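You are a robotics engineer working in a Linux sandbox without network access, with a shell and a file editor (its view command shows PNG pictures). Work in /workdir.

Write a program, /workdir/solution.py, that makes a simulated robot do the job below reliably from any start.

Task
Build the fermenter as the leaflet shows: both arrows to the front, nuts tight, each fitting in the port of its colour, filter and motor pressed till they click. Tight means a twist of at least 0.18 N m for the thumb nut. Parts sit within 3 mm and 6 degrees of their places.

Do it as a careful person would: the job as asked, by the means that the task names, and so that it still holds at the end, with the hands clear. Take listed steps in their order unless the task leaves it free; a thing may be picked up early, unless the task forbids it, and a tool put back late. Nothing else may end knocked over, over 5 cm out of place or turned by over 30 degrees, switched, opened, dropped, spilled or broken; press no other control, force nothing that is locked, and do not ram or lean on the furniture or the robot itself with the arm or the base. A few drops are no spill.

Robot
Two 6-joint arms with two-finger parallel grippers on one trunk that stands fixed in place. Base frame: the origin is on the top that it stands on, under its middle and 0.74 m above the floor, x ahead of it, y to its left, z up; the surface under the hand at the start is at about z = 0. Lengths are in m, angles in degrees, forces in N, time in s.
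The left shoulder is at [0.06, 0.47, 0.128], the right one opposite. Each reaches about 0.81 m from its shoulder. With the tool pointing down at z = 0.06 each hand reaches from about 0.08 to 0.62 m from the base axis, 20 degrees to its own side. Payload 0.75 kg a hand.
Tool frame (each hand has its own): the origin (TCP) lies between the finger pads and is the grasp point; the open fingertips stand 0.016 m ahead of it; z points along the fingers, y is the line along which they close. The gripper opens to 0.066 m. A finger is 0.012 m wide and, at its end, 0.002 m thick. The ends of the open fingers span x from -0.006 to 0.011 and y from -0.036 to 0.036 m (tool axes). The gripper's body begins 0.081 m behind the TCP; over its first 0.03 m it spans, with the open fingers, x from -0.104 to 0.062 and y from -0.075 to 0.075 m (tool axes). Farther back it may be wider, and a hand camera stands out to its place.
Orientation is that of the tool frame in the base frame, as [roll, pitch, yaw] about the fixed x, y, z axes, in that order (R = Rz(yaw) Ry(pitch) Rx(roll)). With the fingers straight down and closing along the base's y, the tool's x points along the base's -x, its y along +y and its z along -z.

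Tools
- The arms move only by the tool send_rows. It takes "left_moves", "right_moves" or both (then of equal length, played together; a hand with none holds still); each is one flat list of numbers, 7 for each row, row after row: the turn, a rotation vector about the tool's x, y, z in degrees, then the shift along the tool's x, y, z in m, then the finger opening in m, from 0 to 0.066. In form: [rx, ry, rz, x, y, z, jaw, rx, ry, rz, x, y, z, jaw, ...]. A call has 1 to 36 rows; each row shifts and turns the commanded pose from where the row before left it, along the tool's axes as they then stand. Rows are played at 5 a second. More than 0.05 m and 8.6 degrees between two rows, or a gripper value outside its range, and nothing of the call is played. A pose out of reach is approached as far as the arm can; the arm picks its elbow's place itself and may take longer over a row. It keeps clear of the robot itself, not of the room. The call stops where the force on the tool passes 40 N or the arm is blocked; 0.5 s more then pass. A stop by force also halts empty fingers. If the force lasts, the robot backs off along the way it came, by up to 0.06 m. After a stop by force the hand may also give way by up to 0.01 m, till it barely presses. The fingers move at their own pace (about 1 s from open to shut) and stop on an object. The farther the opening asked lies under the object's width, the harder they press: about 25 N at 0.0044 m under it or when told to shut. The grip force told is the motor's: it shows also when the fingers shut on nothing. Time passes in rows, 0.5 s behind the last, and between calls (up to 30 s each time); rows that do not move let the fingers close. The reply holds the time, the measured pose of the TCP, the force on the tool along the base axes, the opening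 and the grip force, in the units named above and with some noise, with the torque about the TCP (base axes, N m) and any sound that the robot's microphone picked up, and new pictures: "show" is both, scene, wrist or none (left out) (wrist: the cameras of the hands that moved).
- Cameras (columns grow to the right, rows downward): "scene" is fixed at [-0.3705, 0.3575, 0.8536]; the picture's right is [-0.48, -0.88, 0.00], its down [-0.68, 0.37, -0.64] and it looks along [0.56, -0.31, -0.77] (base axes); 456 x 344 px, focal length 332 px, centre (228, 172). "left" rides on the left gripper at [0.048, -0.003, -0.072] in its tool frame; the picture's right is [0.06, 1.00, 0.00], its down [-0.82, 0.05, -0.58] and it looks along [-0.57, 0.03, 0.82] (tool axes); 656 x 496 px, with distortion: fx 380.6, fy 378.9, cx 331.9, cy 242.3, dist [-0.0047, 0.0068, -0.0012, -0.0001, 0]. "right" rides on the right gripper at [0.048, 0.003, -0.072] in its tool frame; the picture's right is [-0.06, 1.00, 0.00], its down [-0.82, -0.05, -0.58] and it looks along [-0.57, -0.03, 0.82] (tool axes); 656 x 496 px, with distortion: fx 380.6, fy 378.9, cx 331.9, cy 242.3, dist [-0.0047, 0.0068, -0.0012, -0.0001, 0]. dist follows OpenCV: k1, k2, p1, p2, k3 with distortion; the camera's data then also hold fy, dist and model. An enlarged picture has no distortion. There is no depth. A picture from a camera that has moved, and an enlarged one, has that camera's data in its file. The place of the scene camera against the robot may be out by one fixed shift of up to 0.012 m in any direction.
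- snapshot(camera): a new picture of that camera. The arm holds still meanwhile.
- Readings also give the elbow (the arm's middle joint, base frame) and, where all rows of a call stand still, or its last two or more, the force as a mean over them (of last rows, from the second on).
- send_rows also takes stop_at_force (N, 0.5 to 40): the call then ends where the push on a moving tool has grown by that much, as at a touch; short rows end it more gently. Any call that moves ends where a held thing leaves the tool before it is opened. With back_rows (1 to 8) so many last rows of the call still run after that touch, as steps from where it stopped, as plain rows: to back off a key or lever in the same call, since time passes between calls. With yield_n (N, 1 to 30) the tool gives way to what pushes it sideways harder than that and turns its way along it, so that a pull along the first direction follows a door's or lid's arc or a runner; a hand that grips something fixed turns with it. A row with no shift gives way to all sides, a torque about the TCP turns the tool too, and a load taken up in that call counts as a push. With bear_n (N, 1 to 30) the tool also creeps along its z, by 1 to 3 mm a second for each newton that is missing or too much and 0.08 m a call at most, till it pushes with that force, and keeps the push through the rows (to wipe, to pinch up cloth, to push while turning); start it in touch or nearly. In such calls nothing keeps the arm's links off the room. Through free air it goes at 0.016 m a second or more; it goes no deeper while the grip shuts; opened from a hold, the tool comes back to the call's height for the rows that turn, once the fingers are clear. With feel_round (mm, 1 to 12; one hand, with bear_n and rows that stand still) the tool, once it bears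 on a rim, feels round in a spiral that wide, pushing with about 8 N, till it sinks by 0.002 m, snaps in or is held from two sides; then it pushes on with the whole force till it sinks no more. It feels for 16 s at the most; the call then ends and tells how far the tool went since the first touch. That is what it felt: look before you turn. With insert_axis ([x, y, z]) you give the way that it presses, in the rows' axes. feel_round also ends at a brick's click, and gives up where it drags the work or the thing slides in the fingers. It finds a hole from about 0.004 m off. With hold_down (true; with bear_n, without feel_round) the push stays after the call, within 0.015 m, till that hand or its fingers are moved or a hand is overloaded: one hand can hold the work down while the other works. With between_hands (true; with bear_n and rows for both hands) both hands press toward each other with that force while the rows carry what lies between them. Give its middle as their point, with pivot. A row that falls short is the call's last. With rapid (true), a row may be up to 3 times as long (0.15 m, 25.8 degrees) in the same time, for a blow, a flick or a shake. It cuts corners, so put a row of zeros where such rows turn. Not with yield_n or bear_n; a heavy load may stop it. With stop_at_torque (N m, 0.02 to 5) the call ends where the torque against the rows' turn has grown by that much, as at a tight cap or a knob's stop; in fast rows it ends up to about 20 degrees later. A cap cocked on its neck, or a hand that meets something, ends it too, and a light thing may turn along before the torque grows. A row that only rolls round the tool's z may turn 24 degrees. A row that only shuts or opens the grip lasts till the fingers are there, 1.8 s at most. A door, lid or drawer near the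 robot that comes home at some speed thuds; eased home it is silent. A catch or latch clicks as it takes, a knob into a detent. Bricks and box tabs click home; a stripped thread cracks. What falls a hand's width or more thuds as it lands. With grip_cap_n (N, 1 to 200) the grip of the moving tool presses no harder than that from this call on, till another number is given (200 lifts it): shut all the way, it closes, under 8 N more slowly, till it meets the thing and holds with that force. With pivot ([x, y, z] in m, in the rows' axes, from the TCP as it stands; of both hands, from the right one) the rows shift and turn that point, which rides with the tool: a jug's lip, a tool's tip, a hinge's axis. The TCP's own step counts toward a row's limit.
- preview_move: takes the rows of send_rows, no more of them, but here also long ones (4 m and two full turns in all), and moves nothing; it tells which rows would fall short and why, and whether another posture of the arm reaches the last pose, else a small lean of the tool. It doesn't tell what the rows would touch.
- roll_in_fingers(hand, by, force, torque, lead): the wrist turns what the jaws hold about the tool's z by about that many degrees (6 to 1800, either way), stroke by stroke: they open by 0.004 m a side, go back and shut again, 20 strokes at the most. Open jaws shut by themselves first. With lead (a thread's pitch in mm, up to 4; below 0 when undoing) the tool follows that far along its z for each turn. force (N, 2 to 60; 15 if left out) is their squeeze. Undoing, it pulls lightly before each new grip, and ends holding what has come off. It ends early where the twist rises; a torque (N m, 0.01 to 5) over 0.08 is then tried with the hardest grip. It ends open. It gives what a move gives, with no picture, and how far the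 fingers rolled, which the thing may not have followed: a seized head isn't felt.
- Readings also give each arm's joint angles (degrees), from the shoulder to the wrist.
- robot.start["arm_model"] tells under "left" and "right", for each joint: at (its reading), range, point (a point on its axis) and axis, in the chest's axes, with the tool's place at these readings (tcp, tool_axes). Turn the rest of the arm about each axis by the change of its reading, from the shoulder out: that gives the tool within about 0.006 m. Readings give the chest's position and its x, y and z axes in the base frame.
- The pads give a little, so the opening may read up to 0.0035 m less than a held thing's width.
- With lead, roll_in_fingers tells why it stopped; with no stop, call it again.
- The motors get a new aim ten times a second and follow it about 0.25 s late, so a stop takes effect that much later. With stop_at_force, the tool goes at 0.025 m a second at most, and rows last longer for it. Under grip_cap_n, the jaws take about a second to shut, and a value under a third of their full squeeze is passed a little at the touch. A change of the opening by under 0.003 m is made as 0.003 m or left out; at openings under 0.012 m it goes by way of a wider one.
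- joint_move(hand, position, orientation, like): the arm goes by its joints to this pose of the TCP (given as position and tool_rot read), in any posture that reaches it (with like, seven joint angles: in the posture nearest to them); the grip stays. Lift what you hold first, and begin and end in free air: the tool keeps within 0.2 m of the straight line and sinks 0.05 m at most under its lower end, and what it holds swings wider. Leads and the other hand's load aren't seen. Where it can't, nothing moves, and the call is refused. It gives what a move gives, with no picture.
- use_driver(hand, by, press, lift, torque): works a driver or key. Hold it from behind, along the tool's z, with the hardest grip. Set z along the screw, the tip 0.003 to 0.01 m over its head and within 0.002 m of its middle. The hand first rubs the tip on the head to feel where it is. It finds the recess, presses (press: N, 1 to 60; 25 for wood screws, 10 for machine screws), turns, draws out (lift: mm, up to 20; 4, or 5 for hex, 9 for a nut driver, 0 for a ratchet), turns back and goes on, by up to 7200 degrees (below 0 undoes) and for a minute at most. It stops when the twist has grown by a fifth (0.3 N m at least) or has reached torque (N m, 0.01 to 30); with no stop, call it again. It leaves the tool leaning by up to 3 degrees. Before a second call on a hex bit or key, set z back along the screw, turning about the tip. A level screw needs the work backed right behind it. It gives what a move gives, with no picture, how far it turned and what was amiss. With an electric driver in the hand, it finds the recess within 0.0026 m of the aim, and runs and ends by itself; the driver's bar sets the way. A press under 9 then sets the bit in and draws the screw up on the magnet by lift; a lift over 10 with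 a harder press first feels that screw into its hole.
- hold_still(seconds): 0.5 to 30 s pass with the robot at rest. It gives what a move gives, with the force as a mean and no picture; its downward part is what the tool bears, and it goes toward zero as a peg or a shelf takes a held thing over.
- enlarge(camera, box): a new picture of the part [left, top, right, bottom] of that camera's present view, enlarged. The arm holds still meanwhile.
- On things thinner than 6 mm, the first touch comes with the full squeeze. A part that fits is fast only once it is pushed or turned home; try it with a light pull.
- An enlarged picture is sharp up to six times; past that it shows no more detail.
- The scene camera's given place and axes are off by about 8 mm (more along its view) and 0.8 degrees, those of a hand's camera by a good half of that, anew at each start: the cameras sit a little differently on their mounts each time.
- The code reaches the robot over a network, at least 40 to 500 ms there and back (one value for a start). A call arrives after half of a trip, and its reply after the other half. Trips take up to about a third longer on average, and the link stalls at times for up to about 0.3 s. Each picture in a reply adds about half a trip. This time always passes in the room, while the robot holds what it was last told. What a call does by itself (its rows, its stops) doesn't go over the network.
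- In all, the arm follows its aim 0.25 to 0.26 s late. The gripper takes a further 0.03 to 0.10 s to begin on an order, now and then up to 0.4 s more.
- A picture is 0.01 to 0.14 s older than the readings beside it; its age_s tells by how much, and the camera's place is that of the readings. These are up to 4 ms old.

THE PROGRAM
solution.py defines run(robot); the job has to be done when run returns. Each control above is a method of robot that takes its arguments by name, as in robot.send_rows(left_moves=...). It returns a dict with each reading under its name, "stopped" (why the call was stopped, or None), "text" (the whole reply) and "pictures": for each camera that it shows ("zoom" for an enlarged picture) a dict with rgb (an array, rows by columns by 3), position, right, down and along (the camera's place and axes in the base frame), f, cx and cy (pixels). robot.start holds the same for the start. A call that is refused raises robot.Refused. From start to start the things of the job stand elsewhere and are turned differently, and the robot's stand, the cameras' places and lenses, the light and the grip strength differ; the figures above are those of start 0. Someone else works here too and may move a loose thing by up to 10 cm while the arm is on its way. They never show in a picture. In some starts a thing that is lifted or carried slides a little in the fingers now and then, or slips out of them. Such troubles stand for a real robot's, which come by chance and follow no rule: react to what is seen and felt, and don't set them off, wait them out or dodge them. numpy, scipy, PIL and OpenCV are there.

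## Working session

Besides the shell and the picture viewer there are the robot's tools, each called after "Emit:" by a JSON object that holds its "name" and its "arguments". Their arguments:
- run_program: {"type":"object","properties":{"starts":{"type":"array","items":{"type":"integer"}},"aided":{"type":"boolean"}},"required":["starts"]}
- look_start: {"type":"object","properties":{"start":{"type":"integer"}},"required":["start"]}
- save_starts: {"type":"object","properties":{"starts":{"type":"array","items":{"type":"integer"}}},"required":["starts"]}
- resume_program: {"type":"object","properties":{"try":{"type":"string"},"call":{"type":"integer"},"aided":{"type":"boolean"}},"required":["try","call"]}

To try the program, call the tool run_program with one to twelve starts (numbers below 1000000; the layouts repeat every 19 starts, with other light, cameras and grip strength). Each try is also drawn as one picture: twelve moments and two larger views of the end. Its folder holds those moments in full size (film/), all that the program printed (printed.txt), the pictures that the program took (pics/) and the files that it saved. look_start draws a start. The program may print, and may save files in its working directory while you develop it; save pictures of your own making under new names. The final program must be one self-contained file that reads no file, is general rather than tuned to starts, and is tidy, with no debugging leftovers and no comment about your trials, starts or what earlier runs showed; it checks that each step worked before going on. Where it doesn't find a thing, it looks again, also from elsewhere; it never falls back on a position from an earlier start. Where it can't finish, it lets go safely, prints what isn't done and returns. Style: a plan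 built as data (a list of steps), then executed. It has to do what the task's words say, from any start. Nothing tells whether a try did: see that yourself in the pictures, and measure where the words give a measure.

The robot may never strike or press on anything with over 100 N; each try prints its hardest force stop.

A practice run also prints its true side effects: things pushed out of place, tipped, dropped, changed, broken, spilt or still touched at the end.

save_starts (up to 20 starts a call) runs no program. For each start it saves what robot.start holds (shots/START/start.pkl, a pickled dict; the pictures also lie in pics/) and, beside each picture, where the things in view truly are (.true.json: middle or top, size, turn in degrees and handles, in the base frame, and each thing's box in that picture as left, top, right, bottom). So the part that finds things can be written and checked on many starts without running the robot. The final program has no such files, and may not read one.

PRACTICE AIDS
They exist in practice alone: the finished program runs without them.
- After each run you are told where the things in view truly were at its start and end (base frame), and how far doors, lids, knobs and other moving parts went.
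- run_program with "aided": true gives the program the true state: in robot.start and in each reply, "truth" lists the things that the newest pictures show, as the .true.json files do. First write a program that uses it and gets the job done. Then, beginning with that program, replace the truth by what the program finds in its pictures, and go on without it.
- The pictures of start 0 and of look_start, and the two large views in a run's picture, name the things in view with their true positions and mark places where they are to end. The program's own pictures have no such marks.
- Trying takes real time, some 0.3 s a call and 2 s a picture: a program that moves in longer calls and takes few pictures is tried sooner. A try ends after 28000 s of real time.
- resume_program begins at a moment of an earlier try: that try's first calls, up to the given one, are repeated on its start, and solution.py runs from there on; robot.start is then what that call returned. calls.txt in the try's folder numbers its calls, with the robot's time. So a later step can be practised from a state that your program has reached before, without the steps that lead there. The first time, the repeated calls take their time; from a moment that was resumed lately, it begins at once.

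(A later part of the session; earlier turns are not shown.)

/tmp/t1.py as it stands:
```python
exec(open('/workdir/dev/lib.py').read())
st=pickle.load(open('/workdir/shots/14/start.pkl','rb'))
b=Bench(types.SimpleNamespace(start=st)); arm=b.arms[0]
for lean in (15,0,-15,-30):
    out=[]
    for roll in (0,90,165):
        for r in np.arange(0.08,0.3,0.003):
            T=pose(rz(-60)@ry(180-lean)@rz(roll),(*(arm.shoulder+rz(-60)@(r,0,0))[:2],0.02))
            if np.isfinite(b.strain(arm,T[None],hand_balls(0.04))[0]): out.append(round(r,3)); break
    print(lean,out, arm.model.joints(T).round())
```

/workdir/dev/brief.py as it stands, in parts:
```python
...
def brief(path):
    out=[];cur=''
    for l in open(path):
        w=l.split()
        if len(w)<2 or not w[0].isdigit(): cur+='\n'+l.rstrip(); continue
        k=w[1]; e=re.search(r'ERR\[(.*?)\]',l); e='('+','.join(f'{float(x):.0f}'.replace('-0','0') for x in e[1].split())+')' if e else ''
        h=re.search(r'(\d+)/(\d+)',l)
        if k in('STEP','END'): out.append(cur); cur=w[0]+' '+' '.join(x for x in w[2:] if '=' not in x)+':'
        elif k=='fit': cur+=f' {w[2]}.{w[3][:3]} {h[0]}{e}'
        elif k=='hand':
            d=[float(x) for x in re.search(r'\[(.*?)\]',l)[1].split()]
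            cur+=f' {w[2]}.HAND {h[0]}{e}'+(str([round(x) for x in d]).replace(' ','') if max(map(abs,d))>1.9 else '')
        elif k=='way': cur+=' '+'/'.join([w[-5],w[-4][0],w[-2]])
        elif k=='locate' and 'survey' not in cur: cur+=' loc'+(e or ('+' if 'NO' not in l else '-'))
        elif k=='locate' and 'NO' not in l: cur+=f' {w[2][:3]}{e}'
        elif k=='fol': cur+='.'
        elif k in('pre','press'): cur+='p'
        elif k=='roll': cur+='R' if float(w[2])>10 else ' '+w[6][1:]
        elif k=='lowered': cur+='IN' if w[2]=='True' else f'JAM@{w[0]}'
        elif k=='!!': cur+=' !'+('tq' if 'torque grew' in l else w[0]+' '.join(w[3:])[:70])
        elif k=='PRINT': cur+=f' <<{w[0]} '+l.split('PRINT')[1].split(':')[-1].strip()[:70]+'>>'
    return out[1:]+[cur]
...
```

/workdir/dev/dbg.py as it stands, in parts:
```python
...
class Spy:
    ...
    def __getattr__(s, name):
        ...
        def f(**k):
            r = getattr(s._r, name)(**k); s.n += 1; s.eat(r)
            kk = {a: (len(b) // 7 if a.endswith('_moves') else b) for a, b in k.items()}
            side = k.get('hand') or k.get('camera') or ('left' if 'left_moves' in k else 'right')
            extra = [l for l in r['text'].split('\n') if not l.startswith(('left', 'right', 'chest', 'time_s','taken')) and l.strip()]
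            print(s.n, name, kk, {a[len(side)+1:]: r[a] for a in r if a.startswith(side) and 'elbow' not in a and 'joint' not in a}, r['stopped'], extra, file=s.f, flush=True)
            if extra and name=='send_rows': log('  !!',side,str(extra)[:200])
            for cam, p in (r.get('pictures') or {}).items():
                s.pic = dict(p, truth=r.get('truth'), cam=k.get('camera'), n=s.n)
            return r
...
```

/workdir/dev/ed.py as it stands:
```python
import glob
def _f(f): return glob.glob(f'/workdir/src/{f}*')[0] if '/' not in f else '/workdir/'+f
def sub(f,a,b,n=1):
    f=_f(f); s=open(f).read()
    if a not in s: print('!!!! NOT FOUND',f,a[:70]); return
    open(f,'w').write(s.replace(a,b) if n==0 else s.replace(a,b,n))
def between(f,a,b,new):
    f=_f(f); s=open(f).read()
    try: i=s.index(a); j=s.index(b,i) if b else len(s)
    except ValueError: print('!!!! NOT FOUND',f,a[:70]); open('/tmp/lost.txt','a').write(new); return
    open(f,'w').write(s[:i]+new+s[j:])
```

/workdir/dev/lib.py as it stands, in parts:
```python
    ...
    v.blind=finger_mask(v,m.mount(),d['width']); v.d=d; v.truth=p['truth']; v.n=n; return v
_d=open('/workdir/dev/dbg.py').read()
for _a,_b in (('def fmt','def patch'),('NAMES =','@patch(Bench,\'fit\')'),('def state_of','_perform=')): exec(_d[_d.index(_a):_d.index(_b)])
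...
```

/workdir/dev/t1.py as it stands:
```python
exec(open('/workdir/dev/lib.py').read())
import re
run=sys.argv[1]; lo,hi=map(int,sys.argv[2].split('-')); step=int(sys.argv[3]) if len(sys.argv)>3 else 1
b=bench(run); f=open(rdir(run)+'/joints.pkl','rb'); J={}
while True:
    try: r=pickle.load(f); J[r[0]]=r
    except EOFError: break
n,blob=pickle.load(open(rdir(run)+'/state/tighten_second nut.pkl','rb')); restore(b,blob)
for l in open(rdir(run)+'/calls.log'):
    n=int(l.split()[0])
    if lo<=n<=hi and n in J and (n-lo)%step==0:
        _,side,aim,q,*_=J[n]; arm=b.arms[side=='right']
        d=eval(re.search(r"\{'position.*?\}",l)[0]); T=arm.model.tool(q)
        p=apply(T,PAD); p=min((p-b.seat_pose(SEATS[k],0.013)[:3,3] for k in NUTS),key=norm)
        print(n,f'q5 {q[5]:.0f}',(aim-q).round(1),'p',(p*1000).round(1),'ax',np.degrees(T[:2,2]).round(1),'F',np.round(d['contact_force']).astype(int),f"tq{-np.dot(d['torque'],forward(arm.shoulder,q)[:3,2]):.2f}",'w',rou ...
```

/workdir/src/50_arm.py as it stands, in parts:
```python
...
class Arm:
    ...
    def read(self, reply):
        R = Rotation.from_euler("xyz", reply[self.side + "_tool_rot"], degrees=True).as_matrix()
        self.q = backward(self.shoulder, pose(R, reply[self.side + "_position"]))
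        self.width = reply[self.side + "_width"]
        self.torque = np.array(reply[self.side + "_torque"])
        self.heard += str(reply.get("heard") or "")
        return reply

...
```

```bash
cd /workdir && python - <<'E'
exec(open('/workdir/dev/ed.py').read())
sub('dev/dbg.py',"'time_s','taken'))","'time_s','taken','stops so far'))")
sub('dev/brief.py',"        k=w[1]; e=","        l=re.sub(r\"'stops so far[^']*',? ?\",'',l); w=l.split()\n        if l.strip().endswith('[]'): continue\n        k=w[1]; e=")
sub('dev/t1.py',"state/tighten_second nut","state/tighten_first nut")
E
python dev/t1.py 027_start38 172-200 | tr -s ' '; grep -E "^1[78][0-9] +roll" runs/027_start38/log.txt; echo; python dev/t1.py 027_start31 218-254 2| tr -s ' ';  grep -E "^(22[0-9]|23[0-9]|24[0-9]) +roll" runs/027_start31/log.txt | cut -d' ' -f1,13- | tr -s ' '
```

```text
172 q5 -153 [ 0.2 -0.4 -0.1 -0.1 -0.1 0.1] p [ 0.5 -0. 0.5] ax [0.1 0.3] F [ 0 -1 0] tq0.03 w 38.3 0
173 q5 -153 [ 0.1 -0.9 0.4 0.1 -0.2 0.1] p [ 0.5 -1.3 0.5] ax [ 0.1 -0.1] F [ 2 -11 3] tq-0.01 w 38.3 0
174 q5 -153 [ 0.1 -1.1 0.4 0.2 -0.3 0.1] p [ 0.1 0.1 -2.9] ax [-0. 0.2] F [ 3 -14 3] tq-0.01 w 38.3 0
175 q5 -153 [ 0.1 -1.1 0.3 0.1 -0.2 0.1] p [ 0.4 0.3 -3.2] ax [0.1 0.2] F [ 4 -12 3] tq-0.01 w 26.2 10
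176 q5 146 [ 0.3 -0.9 -0. 0.2 0. 0.7] p [-1.3 0.7 -3.7] ax [-0. 0.1] F [ 2 -11 4] tq0.05 w 24.6 10
177 q5 146 [ 0.2 -0.6 0.2 0.1 -0.1 0.1] p [-1.3 0.7 -3.7] ax [0. 0.1] F [ 2 -4 1] tq0.02 w 24.6 11
178 q5 146 [ 0.2 -0.6 0.2 0.1 -0. 0. ] p [-1. 0.4 -3.7] ax [0.1 0. ] F [ 3 -8 3] tq0.01 w 37.5 0
179 q5 -153 [ 0.2 -0.7 0.1 0.1 -0.1 -0.1] p [-1.3 0.7 -4.7] ax [0.1 0.2] F [ 0 2 -3] tq-0.02 w 37.5 0
180 q5 -153 [ 0.4 -0.2 -0.6 -0. 0.3 -0.1] p [-1.2 0.8 -3.9] ax [0.1 0.2] F [-2 10 -6] tq-0.04 w 37.5 0
181 q5 -153 [ 0.3 -0. -0.4 -0. 0.1 0.1] p [ 0. -0.6 1.4] ax [ 0.1 -0. ] F [-3 13 -4] tq-0.03 w 37.5 0
182 q5 -153 [ 0.3 -0. 0. 0. 0.2 -0. ] p [ 0.1 -1.4 -0.9] ax [ 0.1 -0.4] F [ 1 -5 4] tq0.00 w 37.5 0
183 q5 -153 [ 0.3 -1.1 0.4 0.1 0.1 0.1] p [ 0.2 -1.2 -1.2] ax [ 0.1 -0.3] F [ 2 -11 2] tq-0.06 w 37.5 0
184 q5 -153 [ 0.2 -1. -0.2 0.1 0.4 0. ] p [ 0.7 0.2 -3.6] ax [ 0. -0.1] F [ 1 -2 1] tq0.00 w 26.2 10
185 q5 92 [0. 0. 0. 0. 0. 0.] p [16.8 2.3 -1.7] ax [ 0.9 -0.4] F [ 2 -2 0] tq0.05 w 11.6 3
186 q5 93 [0. 0. 0. 0. 0. 0.] p [19.2 3.9 -1.8] ax [ 0.8 -0.2] F [ 1 -6 3] tq0.03 w 0.0 22
187 q5 93 [ 0. 0. -0. -0. -0.1 0. ] p [19.1 4.3 -1.7] ax [ 0.8 -0.1] F [ 2 -6 3] tq-0.02 w 38.1 0
188 q5 -152 [ 2.9 0.4 -0.2 1.3 -0.3 -1.1] p [-7.9 -0.7 0.8] ax [-0.4 -0.4] F [-10 8 -1] tq-0.19 w 36.7 0
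189 q5 -153 [ 1.3 0. 0.5 0.6 -0.5 -0.2] p [-8.1 -0.4 0.8] ax [-0.2 -0.3] F [-3 3 0] tq-0.09 w 37.5 0
190 q5 -153 [ 2.2 0.3 0.6 0.9 -0.7 -0.6] p [-7.9 -0.4 0.7] ax [-0.2 -0.3] F [ -4 -10 9] tq-0.03 w 37.0 0
191 q5 -153 [ 3.1 0.6 0.6 1.2 -0.7 -1. ] p [-7.8 -0.4 0.7] ax [-0.3 -0.4] F [-8 -2 6] tq-0.15 w 36.7 0
192 q5 -152 [ 4.1 0.7 0.9 1.2 -1.1 -0.4] p [-7.1 -0.3 0.4] ax [-0.3 -0.4] F [-11 -2 15] tq-0.06 w 35.6 0
193 q5 -151 [ 4.9 1.1 0.8 1.5 -1. -0.5] p [-6.8 0. 0.4] ax [-0.5 -0.8] F [-12 -4 17] tq-0.13 w 35.4 0
194 q5 -150 [ 5.6 1.3 1. 1.9 -1.5 -0.5] p [-6.3 0.3 0.4] ax [-0.8 -0.8] F [-15 0 18] tq-0.11 w 34.8 0
195 q5 -149 [ 6.2 1.6 1. 2.1 -1.5 -0.6] p [-5.4 0.4 0.3] ax [-1. -1.1] F [-17 5 20] tq-0.15 w 34.3 0
196 q5 -148 [ 6.8 2.1 0.7 2.3 -1.3 -0.8] p [-5. 0.7 0.2] ax [-1.1 -1.5] F [-18 0 24] tq-0.23 w 34.0 0
197 q5 -148 [ 7.3 2.3 0.8 2.5 -1.6 -0.8] p [-4.6 0.7 0.2] ax [-1.3 -1.5] F [-22 8 25] tq-0.18 w 33.5 0
198 q5 -147 [0. 0. 0. 0. 0. 0.] p [-5.7 1.4 0.8] ax [-1.8 -1.4] F [-1 0 4] tq0.05 w 37.3 0
199 q5 -148 [ 0.5 0.1 -0. 0.1 -0.7 1. ] p [-10.6 3.2 1.2] ax [-2.1 -0.7] F [-4 6 7] tq0.20 w 47.5 0
200 q5 -149 [ 0.3 0.8 -1.5 -0.5 1.2 0. ] p [-6.1 -0.9 29. ] ax [-1.7 0.2] F [-3 13 -6] tq0.00 w 49.4 0
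176   roll 300 q5 146.1 tq 0.05 [  2 -11   4] 0.0246 lag 0.7 nut 157.0 [-6.  1.  0.] plate [0.168, -0.05, 0.155] -91.0
185   roll 300 q5 92.2 tq 0.05 [ 2 -2  0] 0.0116 lag 0.0 nut -19.0 [12.  2.  3.] plate [0.168, -0.049, 0.155] -90.0

220 q5 -151 [ 0.7 0. -0.1 -0.8 -0.3 0.9] p [1.5 0.6 0.4] ax [-0.1 0.3] F [ 2 1 15] tq0.07 w 37.7 0
222 q5 -151 [ 0.9 0.4 0.2 -0.8 -0.4 1. ] p [1.4 0.6 0.1] ax [0.1 0.8] F [ 2 0 19] tq0.07 w 37.5 0
224 q5 -101 [0. 0. 0. 0. 0. 0.] p [-5.1 0.7 0.5] ax [-0.1 0.8] F [ 0 -2 6] tq0.08 w 25.8 6
226 q5 -100 [ 0.2 -0. 0. -0.2 0. -0.1] p [-6.6 2.4 0.6] ax [0.5 1. ] F [ 0 -1 1] tq0.06 w 37.9 0
228 q5 -150 [ 0.1 0.9 -0.2 -0.1 0.2 0.3] p [-1.7 1.2 0.3] ax [0.8 0.7] F [ -3 -12 6] tq0.13 w 38.4 2
230 q5 -151 [-0.2 1.6 0.5 -0.7 0.7 -0.1] p [-1.6 1.1 0. ] ax [-0.1 0.7] F [-1 -2 16] tq0.09 w 38.4 1
232 q5 -151 [-0.8 1. 1.3 -0.8 0.2 -0.7] p [-1.7 1. -0.2] ax [0.1 1.4] F [ 1 8 18] tq0.06 w 38.4 2
234 q5 -151 [-1.2 1.4 1.9 -1.2 0.1 -0.7] p [-1.6 0.9 -0.3] ax [0. 2.3] F [-1 8 25] tq0.02 w 38.4 2
236 q5 -152 [-1.6 1.7 2.3 -1.3 0.1 -0.9] p [-1.4 0.7 -0.6] ax [0.2 3.2] F [-2 11 30] tq-0.02 w 38.6 2
238 q5 -152 [-1.3 2. 2.4 -1.1 0.1 -0.5] p [ 2.8 -1.1 -0.5] ax [0.5 3.5] F [-2 7 32] tq0.07 w 28.6 33
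240 q5 -147 [-1.3 2.1 2.3 -1.2 0.2 0.5] p [ 2.4 -1.5 -0.6] ax [0.5 3.5] F [-1 10 34] tq0.19 w 28.4 33
242 q5 -142 [-1.3 2.1 2.3 -1.2 0.3 0.7] p [ 2. -1.3 -0.7] ax [0.4 3.6] F [-2 7 32] tq0.20 w 28.7 33
244 q5 -135 [-1.4 2.1 2.2 -1.2 0.2 0. ] p [ 1.6 -1.4 -0.8] ax [0.5 3.5] F [-2 5 29] tq0.08 w 28.1 33
246 q5 -128 [-1.5 2. 2.3 -1.2 0.2 -0.6] p [ 1.1 -0.9 -0.9] ax [0.5 3.5] F [-4 4 32] tq0.08 w 27.4 34
248 q5 -122 [-1.5 2. 2.3 -1.2 0.3 -0.4] p [ 0.8 -0.6 -0.9] ax [0.4 3.6] F [-2 9 31] tq0.05 w 26.7 34
250 q5 -116 [-1.6 2.1 2.1 -1.2 0.5 -1.1] p [ 0.5 -0.4 -0.9] ax [0.5 3.7] F [-3 8 30] tq-0.04 w 26.0 33
252 q5 -114 [-1.8 2.2 2.4 -1.2 0.2 -1. ] p [ 0.4 -0.3 -0.9] ax [0.5 3.7] F [-5 6 32] tq-0.00 w 25.8 33
254 q5 -150 [-0. -0. 0. 0. 0.2 -0.6] p [ 1. -2.9 -0.3] ax [0.4 3.3] F [-1 -2 2] tq-0.06 w 38.4 0
224 6] 0.0258 lag 0.0 nut 162.0 [-8. -3. -1.] plate [0.169, -0.05, 0.155] -90.0
239 37] 0.0286 lag 1.1 nut 156.0 [-1. -5. -2.] plate [0.169, -0.05, 0.155] -90.0
240 0.0284 lag 0.5 nut 152.0 [-1. -5. -2.] plate [0.169, -0.05, 0.155] -90.0
241 34] 0.0283 lag 0.5 nut 149.0 [-1. -5. -2.] plate [0.169, -0.05, 0.155] -90.0
242 32] 0.0287 lag 0.7 nut 146.0 [-1. -5. -2.] plate [0.169, -0.05, 0.155] -90.0
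243 29] 0.0286 lag 0.4 nut 143.0 [-1. -5. -2.] plate [0.169, -0.05, 0.155] -90.0
244 29] 0.0281 lag 0.0 nut 140.0 [-2. -5. -1.] plate [0.169, -0.05, 0.155] -90.0
245 30] 0.0279 lag -0.4 nut 136.0 [-2. -4. -1.] plate [0.169, -0.05, 0.155] -90.0
246 32] 0.0274 lag -0.6 nut 133.0 [-2. -4. -2.] plate [0.169, -0.05, 0.155] -90.0
247 37] 0.0272 lag -0.7 nut 130.0 [-2. -4. -2.] plate [0.169, -0.05, 0.155] -90.0
248 31] 0.0267 lag -0.4 nut 127.0 [-2. -4. -2.] plate [0.169, -0.05, 0.155] -90.0
249 34] 0.0265 lag -1.3 nut 123.0 [-3. -4. -1.] plate [0.169, -0.05, 0.155] -90.0
```

```bash
cd /workdir && wc -l src/*.py dev/*.py && cat src/10_head.py src/20_fit.py
```

```text
   103 src/10_head.py
   248 src/20_fit.py
   156 src/30_parts.py
   148 src/40_kin.py
   136 src/45_room.py
   123 src/50_arm.py
   225 src/60_bench.py
    84 src/63_seed.py
    79 src/65_find.py
   353 src/70_job.py
    56 src/80_plan.py
    13 dev/a1.py
     9 dev/aid.py
    62 dev/base0.py
    30 dev/brief.py
    15 dev/c1.py
    47 dev/c2.py
    23 dev/c3.py
   155 dev/dbg.py
    20 dev/e1.py
    86 dev/e2.py
    25 dev/e3.py
    11 dev/ed.py
    16 dev/exp.py
    15 dev/f1.py
    18 dev/fr.py
    22 dev/g1.py
    11 dev/g2.py
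    27 dev/g3.py
   117 dev/geo.py
    66 dev/lib.py
    12 dev/mm.py
    15 dev/mont.py
    11 dev/p1.py
    17 dev/p2.py
    18 dev/prof.py
    32 dev/survey.py
    15 dev/t1.py
    17 dev/t2.py
    13 dev/tab.py
    16 dev/v.py
  2665 total
"""Builds the fermenter of the leaflet with two soft arms.

The arms' readings are only roughly true, so every grasp and every insertion
is steered by the hand cameras: edge models of the parts are fitted to the
pictures, which tells both where the hand is and how a part sits in it.
Lengths are in metres; angles are in degrees unless a name says otherwise.
"""
from typing import NamedTuple

import cv2
import numpy as np
from numpy.linalg import inv, norm
from scipy.ndimage import map_coordinates
from scipy.sparse.csgraph import shortest_path
from scipy.spatial.transform import Rotation

# ------------------------------------------------------------------ geometry

X, Y, Z = np.eye(3)


def unit(v):
    return v / np.maximum(norm(v, axis=-1, keepdims=True), 1e-12)


def rot(radians):
    return cv2.Rodrigues(np.array(radians, float))[0]


def rotvec(R):
    return Rotation.from_matrix(R[:3, :3]).as_rotvec()


def rx(angle):
    return rot(X * np.radians(angle))


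def ry(angle):
    return rot(Y * np.radians(angle))


def rz(angle):
    return rot(Z * np.radians(angle))


def pose(R=np.eye(3), p=(0, 0, 0)):
    T = np.eye(4)
    T[:3, :3], T[:3, 3] = R[:3, :3], p
    return T


def shift(x=0.0, y=0.0, z=0.0):
    return pose(p=(x, y, z))


def apply(T, points):
    return np.asarray(points, float) @ T[:3, :3].T + T[:3, 3]


def twist(T):
    """A pose as six numbers: its rotation vector (radians) and its shift."""
    return np.r_[rotvec(T), T[:3, 3]]


def untwist(v):
    return pose(rot(v[:3]), v[3:])


def wrap(angle):
    return (angle + 180) % 360 - 180


def heading(v):
    return np.degrees(np.arctan2(v[1], v[0]))


def angle_between(a, b):
    return np.degrees(np.arctan2(norm(np.cross(a, b)), np.dot(a, b)))


def swing(a, b):
    """The least rotation that turns direction a into direction b."""
    return rot(unit(np.cross(a, b)) * np.radians(angle_between(a, b)))


def adjoint(T):
    """Carries a small twist from the frame T into the frame that T is given in."""
    A = np.zeros((6, 6))
    A[:3, :3] = A[3:, 3:] = T[:3, :3]
    A[3:, :3] = np.cross(T[:3, 3], T[:3, :3].T).T
    return A


def spread(turn, move):
    """Covariance of a twist from its spreads in degrees and metres."""
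    return np.diag(np.r_[np.radians(turn) * np.ones(3), move * np.ones(3)] ** 2)


def carry(T, covariance):
    """A twist's covariance, carried from the frame T into the frame that T is given in."""
    return adjoint(T) @ covariance @ adjoint(T).T



# --------------------------------------------------------------- edge models

# The step in Lab colour that is met on going into a face of each kind.
KEYS = {
    "any": (0, 0, 0), "dark": (-1, 0, 0), "bright": (1, 0, 0),
    "red": (0, 0.85, 0.53), "green": (0, -0.87, 0.5), "blue": (0, 0.25, -0.97),
    "yellow": (0, 0, 1), "brass": (0, 0.22, 0.97), "teal": (0, -0.93, -0.36),
}


class Solid:
    """Upright drums (x, y, low, high, radius), blocks (two corners) and flat rings (z, inner, outer)."""

    def __init__(self, drums=(), blocks=(), rings=()):
        self.drums, self.blocks, self.rings = list(drums), list(blocks), list(rings)

    def hides(self, points, eye, margin):
        """Which points lie behind or in the solid, grown by margin."""
        ray = eye - points
        ray[np.abs(ray) < 1e-9] = 1e-9
        hidden = np.zeros(len(points), bool)
        for *at, low, high, radius in self.drums:
            ends = (np.array([[low - margin], [high + margin]]) - points[:, 2]) / ray[:, 2]
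            first, last = np.maximum(ends.min(0), 0), np.minimum(ends.max(0), 1)
            off = points[:, :2] - at
            nearest = np.clip(-np.sum(off * ray[:, :2], 1) / np.sum(ray[:, :2] ** 2, 1), first, last)
            hidden |= (first < last) & (norm(off + nearest[:, None] * ray[:, :2], axis=1) < radius + margin)
        for low, high in self.blocks:
            ends = (np.array([np.subtract(low, margin), np.add(high, margin)])[:, None] - points) / ray
            hidden |= np.maximum(ends.min(0).max(1), 0) < np.minimum(ends.max(0).min(1), 1)
        for z, inner, outer in self.rings:
            t = (z - points[:, 2]) / ray[:, 2]
            r = norm(points[:, :2] + t[:, None] * ray[:, :2], axis=1)
            hidden |= (t > 1e-3) & (t < 1) & (r > inner - margin) & (r < outer + margin)
        return hidden

    def distance(self, points):
        gaps = [np.stack([np.hypot(points[..., 0] - x, points[..., 1] - y) - radius,
                          np.abs(points[..., 2] - (low + high) / 2) - (high - low) / 2], -1)
                for x, y, low, high, radius in self.drums]
        gaps += [np.maximum(low - points, points - high) for low, high in self.blocks]
        return np.min([norm(np.maximum(gap, 0), axis=-1) + np.minimum(gap.max(-1), 0) for gap in gaps], axis=0)

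    def balls(self):
        """Balls (x, y, z, radius) that fill the drums."""
        balls = []
        for x, y, low, high, radius in self.drums:
            size = min(radius, (high - low) / 2)
            for z in np.linspace(low + size, high - size, 1 + int(np.ceil((high - low - 2 * size) / 0.012))):
                for a in np.linspace(0, 2 * np.pi, 1 + int(np.ceil(12 * (1 - size / radius))), endpoint=False):
                    balls.append((x + (radius - size) * np.cos(a), y + (radius - size) * np.sin(a), z, size))
        return np.array(balls)


class Shape:
    """The edges of a part, and the solid that hides some of them, in the part's frame."""

    def __init__(self):
        self.edges = np.zeros((0, 15))  # point, tangent, way into the keyed face, key, side from which it shows
        self.walls, self.solid = [], Solid()

    def add(self, points, tangents, inward, key, side=(0, 0, 0)):
        self.edges = np.vstack([self.edges, np.hstack(np.broadcast_arrays(points, tangents, inward, KEYS[key], side))])

    def circle(self, at, z, radius, key="any", n=32, half=0, arc=(0, 360), inward=None):
        """A level circle; half is 1 for only its near side, -1 for only its far side."""
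        a = np.radians(arc[0] + (arc[1] - arc[0]) * (np.arange(n) + 0.5) / n)
        out = np.c_[np.cos(a), np.sin(a), 0 * a]
        self.add(np.r_[at, z] + radius * out, np.cross(Z, out), -out if inward is None else inward, key, half * out)

    def line(self, a, b, key="any", n=10, up=Z):
        """A straight edge; seen from above, its keyed face lies on its left."""
        a, b = np.array(a, float), np.array(b, float)
        along = unit(b - a)
        self.add(a + np.outer((np.arange(n) + 0.5) / n, b - a), along, np.cross(up, along), key)

    def cylinder(self, at, low, high, radius, key="any", n=10):
        """An upright solid cylinder, with n samples on either outline of its wall."""
        self.walls.append((np.array(at, float), low, high, radius, key, n))
        self.solid.drums.append((*at, low, high, radius))

    def outline(self, eye):
        """The edge samples that a camera at eye can see."""
        rows = [self.edges]
        for at, low, high, radius, key, n in self.walls:
            to_eye = eye[:2] - at
            opening = np.arccos(min(1.0, radius / max(norm(to_eye), 1e-9)))
            for side in (-1, 1):
                a = np.arctan2(to_eye[1], to_eye[0]) + side * opening
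                out = np.array([np.cos(a), np.sin(a), 0])
                row = np.tile(np.r_[np.r_[at, 0] + radius * out, Z, -out, KEYS[key], 0, 0, 0], (n, 1))
                row[:, 2] = low + (high - low) * (np.arange(n) + 0.5) / max(n, 1)
                rows.append(row)
        edges = np.vstack(rows)
        facing = np.sum((eye - edges[:, :3]) * edges[:, 12:], axis=1) >= 0
        return edges[facing & ~self.solid.hides(edges[:, :3], eye, -0.0003)]


class View:
    """One picture, free of distortion, ready for edge searches."""

    def __init__(self, picture):
        f = picture["f"]
        self.K = np.array([[f, 0, picture["cx"] - 0.5], [0, picture.get("fy", f), picture["cy"] - 0.5], [0, 0, 1]])
        self.rgb = np.ascontiguousarray(picture["rgb"], np.uint8)
        if picture.get("dist") is not None:
            self.rgb = cv2.undistort(self.rgb, self.K, np.array(picture["dist"], float))
        self.size = np.array(self.rgb.shape[1::-1])
        self.lab = cv2.cvtColor(cv2.GaussianBlur(self.rgb.astype(np.float32) / 255, (0, 0), 0.8), cv2.COLOR_RGB2Lab)
        self.fine = [cv2.Sobel(self.lab, -1, 1 - k, k, scale=1 / 8) for k in (0, 1)]
        self.coarse = [cv2.GaussianBlur(slope, (0, 0), 1.5) for slope in self.fine]
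        axes = np.array([picture["right"], picture["down"], picture["along"]], float).T
        self.told = pose(Rotation.from_matrix(axes).as_matrix(), picture["position"])
        self.place = self.told
        self.blind = np.zeros(self.rgb.shape[:2], bool)
        self.screens = []  # solids that may stand in front, each with the camera's pose in its frame

    def project(self, points):
        points = np.asarray(points, float)
        return points[..., :2] / np.maximum(points[..., 2:], 1e-3) * np.diag(self.K)[:2] + self.K[:2, 2]

    def ray(self, pixel):
        pixel = np.asarray(pixel, float)
        flat = (pixel - self.K[:2, 2]) / np.diag(self.K)[:2]
        return unit(np.concatenate([flat, np.ones(flat.shape[:-1] + (1,))], axis=-1))

    def pixel(self, points):
        """Where points of the base frame show."""
        return self.project(apply(inv(self.place), points))

    def ground(self, pixel, z):
        """The point of the base frame at height z that a pixel shows."""
        ray = self.ray(pixel) @ self.place[:3, :3].T
        return self.place[:3, 3] + ray * (z - self.place[2, 3]) / np.minimum(ray[..., 2:], -1e-3)

    def shows(self, pixels):
        inside = np.all((pixels > 3) & (pixels < self.size - 4), axis=-1)
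        at = np.clip(np.rint(pixels), 0, self.size - 1).astype(int)
        return inside & ~self.blind[at[..., 1], at[..., 0]]

    def unhidden(self, points):
        """Which points of the camera's frame show in the picture, with nothing in front."""
        seen = (points[:, 2] > 0.02) & self.shows(self.project(points))
        for screen, into in self.screens:
            seen &= ~screen.hides(apply(into, points), into[:3, 3], 0.0015)
        return seen

    def sees(self, point):
        return self.unhidden(apply(inv(self.place), [point]))[0]

    def samples(self, shape, T):
        """Visible edge samples of a shape at pose T: point, pixel, inward normal, key."""
        edges = shape.outline(inv(T)[:3, 3])
        edges = edges[self.unhidden(apply(T, edges[:, :3]))]
        points = apply(T, edges[:, :3])
        pixels = self.project(points)
        along = self.project(points + 1e-4 * edges[:, 3:6] @ T[:3, :3].T) - pixels
        inward = self.project(points + 1e-4 * edges[:, 6:9] @ T[:3, :3].T) - pixels
        normals = unit(along[:, ::-1] * (1, -1))
        normals[np.sum(normals * inward, 1) < 0] *= -1
        return edges[:, :3], pixels, normals, edges[:, 9:12]

    def steps(self, slopes, pixels, normals, keys, stretch):
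        """How sharply the colour steps as keyed along a stretch of edge, for several pixels of each sample."""
        along, across = (normals[:, ::-1] * (1, -1))[:, None], 0
        for offset in stretch:
            at = (pixels + offset * along).astype(np.float32)
            for slope, share in zip(slopes, normals.T.astype(np.float32) / len(stretch)):
                across += cv2.remap(slope, at, None, cv2.INTER_LINEAR) * share[:, None, None]
        keyed = np.einsum("nmc,nc->nm", across, keys.astype(np.float32))
        return np.where(keys.any(1)[:, None], np.maximum(keyed, 0), np.abs(across[..., 0])) * self.shows(pixels)


class Fit:
    """A shape's pose in a camera's frame, with how well the picture bears it out."""

    def __init__(self, T, weight=np.zeros((6, 6)), hits=0, count=0):
        self.T, self.weight, self.hits, self.count = T, weight, hits, count
        self.share = hits / max(count, 1)
        self.merit = hits * self.share ** 2

    def good(self, share=0.5, hits=25):
        return self.share >= share and self.hits >= hits

    def refuted(self):
        """Whether enough of the shape is in view to tell that it isn't there."""
        return self.count >= 20 and self.share < 0.3 or self.count >= 60 and self.share < 0.5


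def sensitivity(view, T, points, normals):
    """Pixels that each sample moves along its normal for a twist of the shape."""
    seen = apply(T, points)
    pull = normals * np.diag(view.K)[:2] / seen[:, 2:]
    pull = np.c_[pull, -np.sum(pull * seen[:, :2], 1) / seen[:, 2]] @ T[:3, :3]
    return np.c_[np.cross(points, pull), pull]


def nearest_edges(view, pixels, normals, keys, width):
    """For each sample, the offset of the likeliest edge along its normal, and its strength."""
    offsets = np.arange(-2.5 * width - 1, 2.5 * width + 1.01, 0.5)
    line = pixels[:, None] + offsets[:, None] * normals[:, None]
    step = view.steps(view.fine, line, normals, keys, (-3, -1.5, 0, 1.5, 3))
    before, here, after = step[:, :-2], step[:, 1:-1], step[:, 2:]
    strength = here ** 2 / (here ** 2 + 2.0 ** 2) * ((here > before) & (here >= after) & (here > 0.6))
    best = np.arange(len(pixels)), np.argmax(strength * np.exp(-0.5 * (offsets[1:-1] / width) ** 2), axis=1)
    bend = np.minimum(before[best] - 2 * here[best] + after[best], -1e-6)
    return offsets[1:-1][best[1]] + np.clip(0.25 * (before[best] - after[best]) / bend, -0.25, 0.25), strength[best]


def refine(view, shape, guess, doubt, T, widths=(6, 4, 3, 2, 2, 1.4, 1, 1, 0.8)):
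    """Pulls a shape from T onto the picture's edges; doubt is the guess's covariance in the camera's frame."""
    prior = inv(carry(inv(guess), doubt))
    for width in widths:
        points, pixels, normals, keys = view.samples(shape, T)
        if len(points) < 8:
            return Fit(guess)
        offset, strength = nearest_edges(view, pixels, normals, keys, width)
        J, away, step = sensitivity(view, T, points, normals), twist(inv(guess) @ T), np.zeros(6)
        for _ in range(4):
            trust = np.sqrt(strength) / (1 + ((offset - J @ step) / width) ** 2) ** 2 / (1.5 * width) ** 2
            weight = (J.T * trust) @ J
            step = np.linalg.solve(weight + prior, (J.T * trust) @ offset - prior @ away)
        T = T @ untwist(step)
    hits = np.sum((np.abs(offset - J @ step) < 0.9) & (strength > 0.2))
    return Fit(T, weight, int(hits), len(points))


def match(view, shape, guesses, doubt, reach, tries=4):
    """Slides a shape over the picture, up to reach pixels from each guess, and refines its best places."""
    line = 2.5 * np.arange(-round(reach / 2.5), round(reach / 2.5) + 1)
    moves, places = np.stack(np.meshgrid(line, line), -1).reshape(-1, 2), []
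    for guess in guesses:
        _, pixels, normals, keys = view.samples(shape, guess)
        if len(pixels) < 8:
            continue
        some, middle = slice(None, None, 1 + len(pixels) // 200), pixels.mean(0)
        step = view.steps(view.coarse, pixels[some, None] + moves, normals[some], keys[some], (-2, 2))
        score = (np.mean(step / (step + 1.2), 0) - 0.2) * len(pixels) ** 0.3
        for _ in range(tries):
            move = moves[np.argmax(score)]
            places.append((score.max(), guess, middle, move))
            score[norm(moves - move, axis=1) < 7] = -9
    fits = [refine(view, shape, guess, doubt, pose(guess, swing(view.ray(at), view.ray(at + move)) @ guess[:3, 3]))
            for score, guess, at, move in sorted(places, key=lambda place: -place[0])[:tries] if score > -9]
    return max(fits, key=lambda fit: fit.merit, default=Fit(guesses[0]))
```

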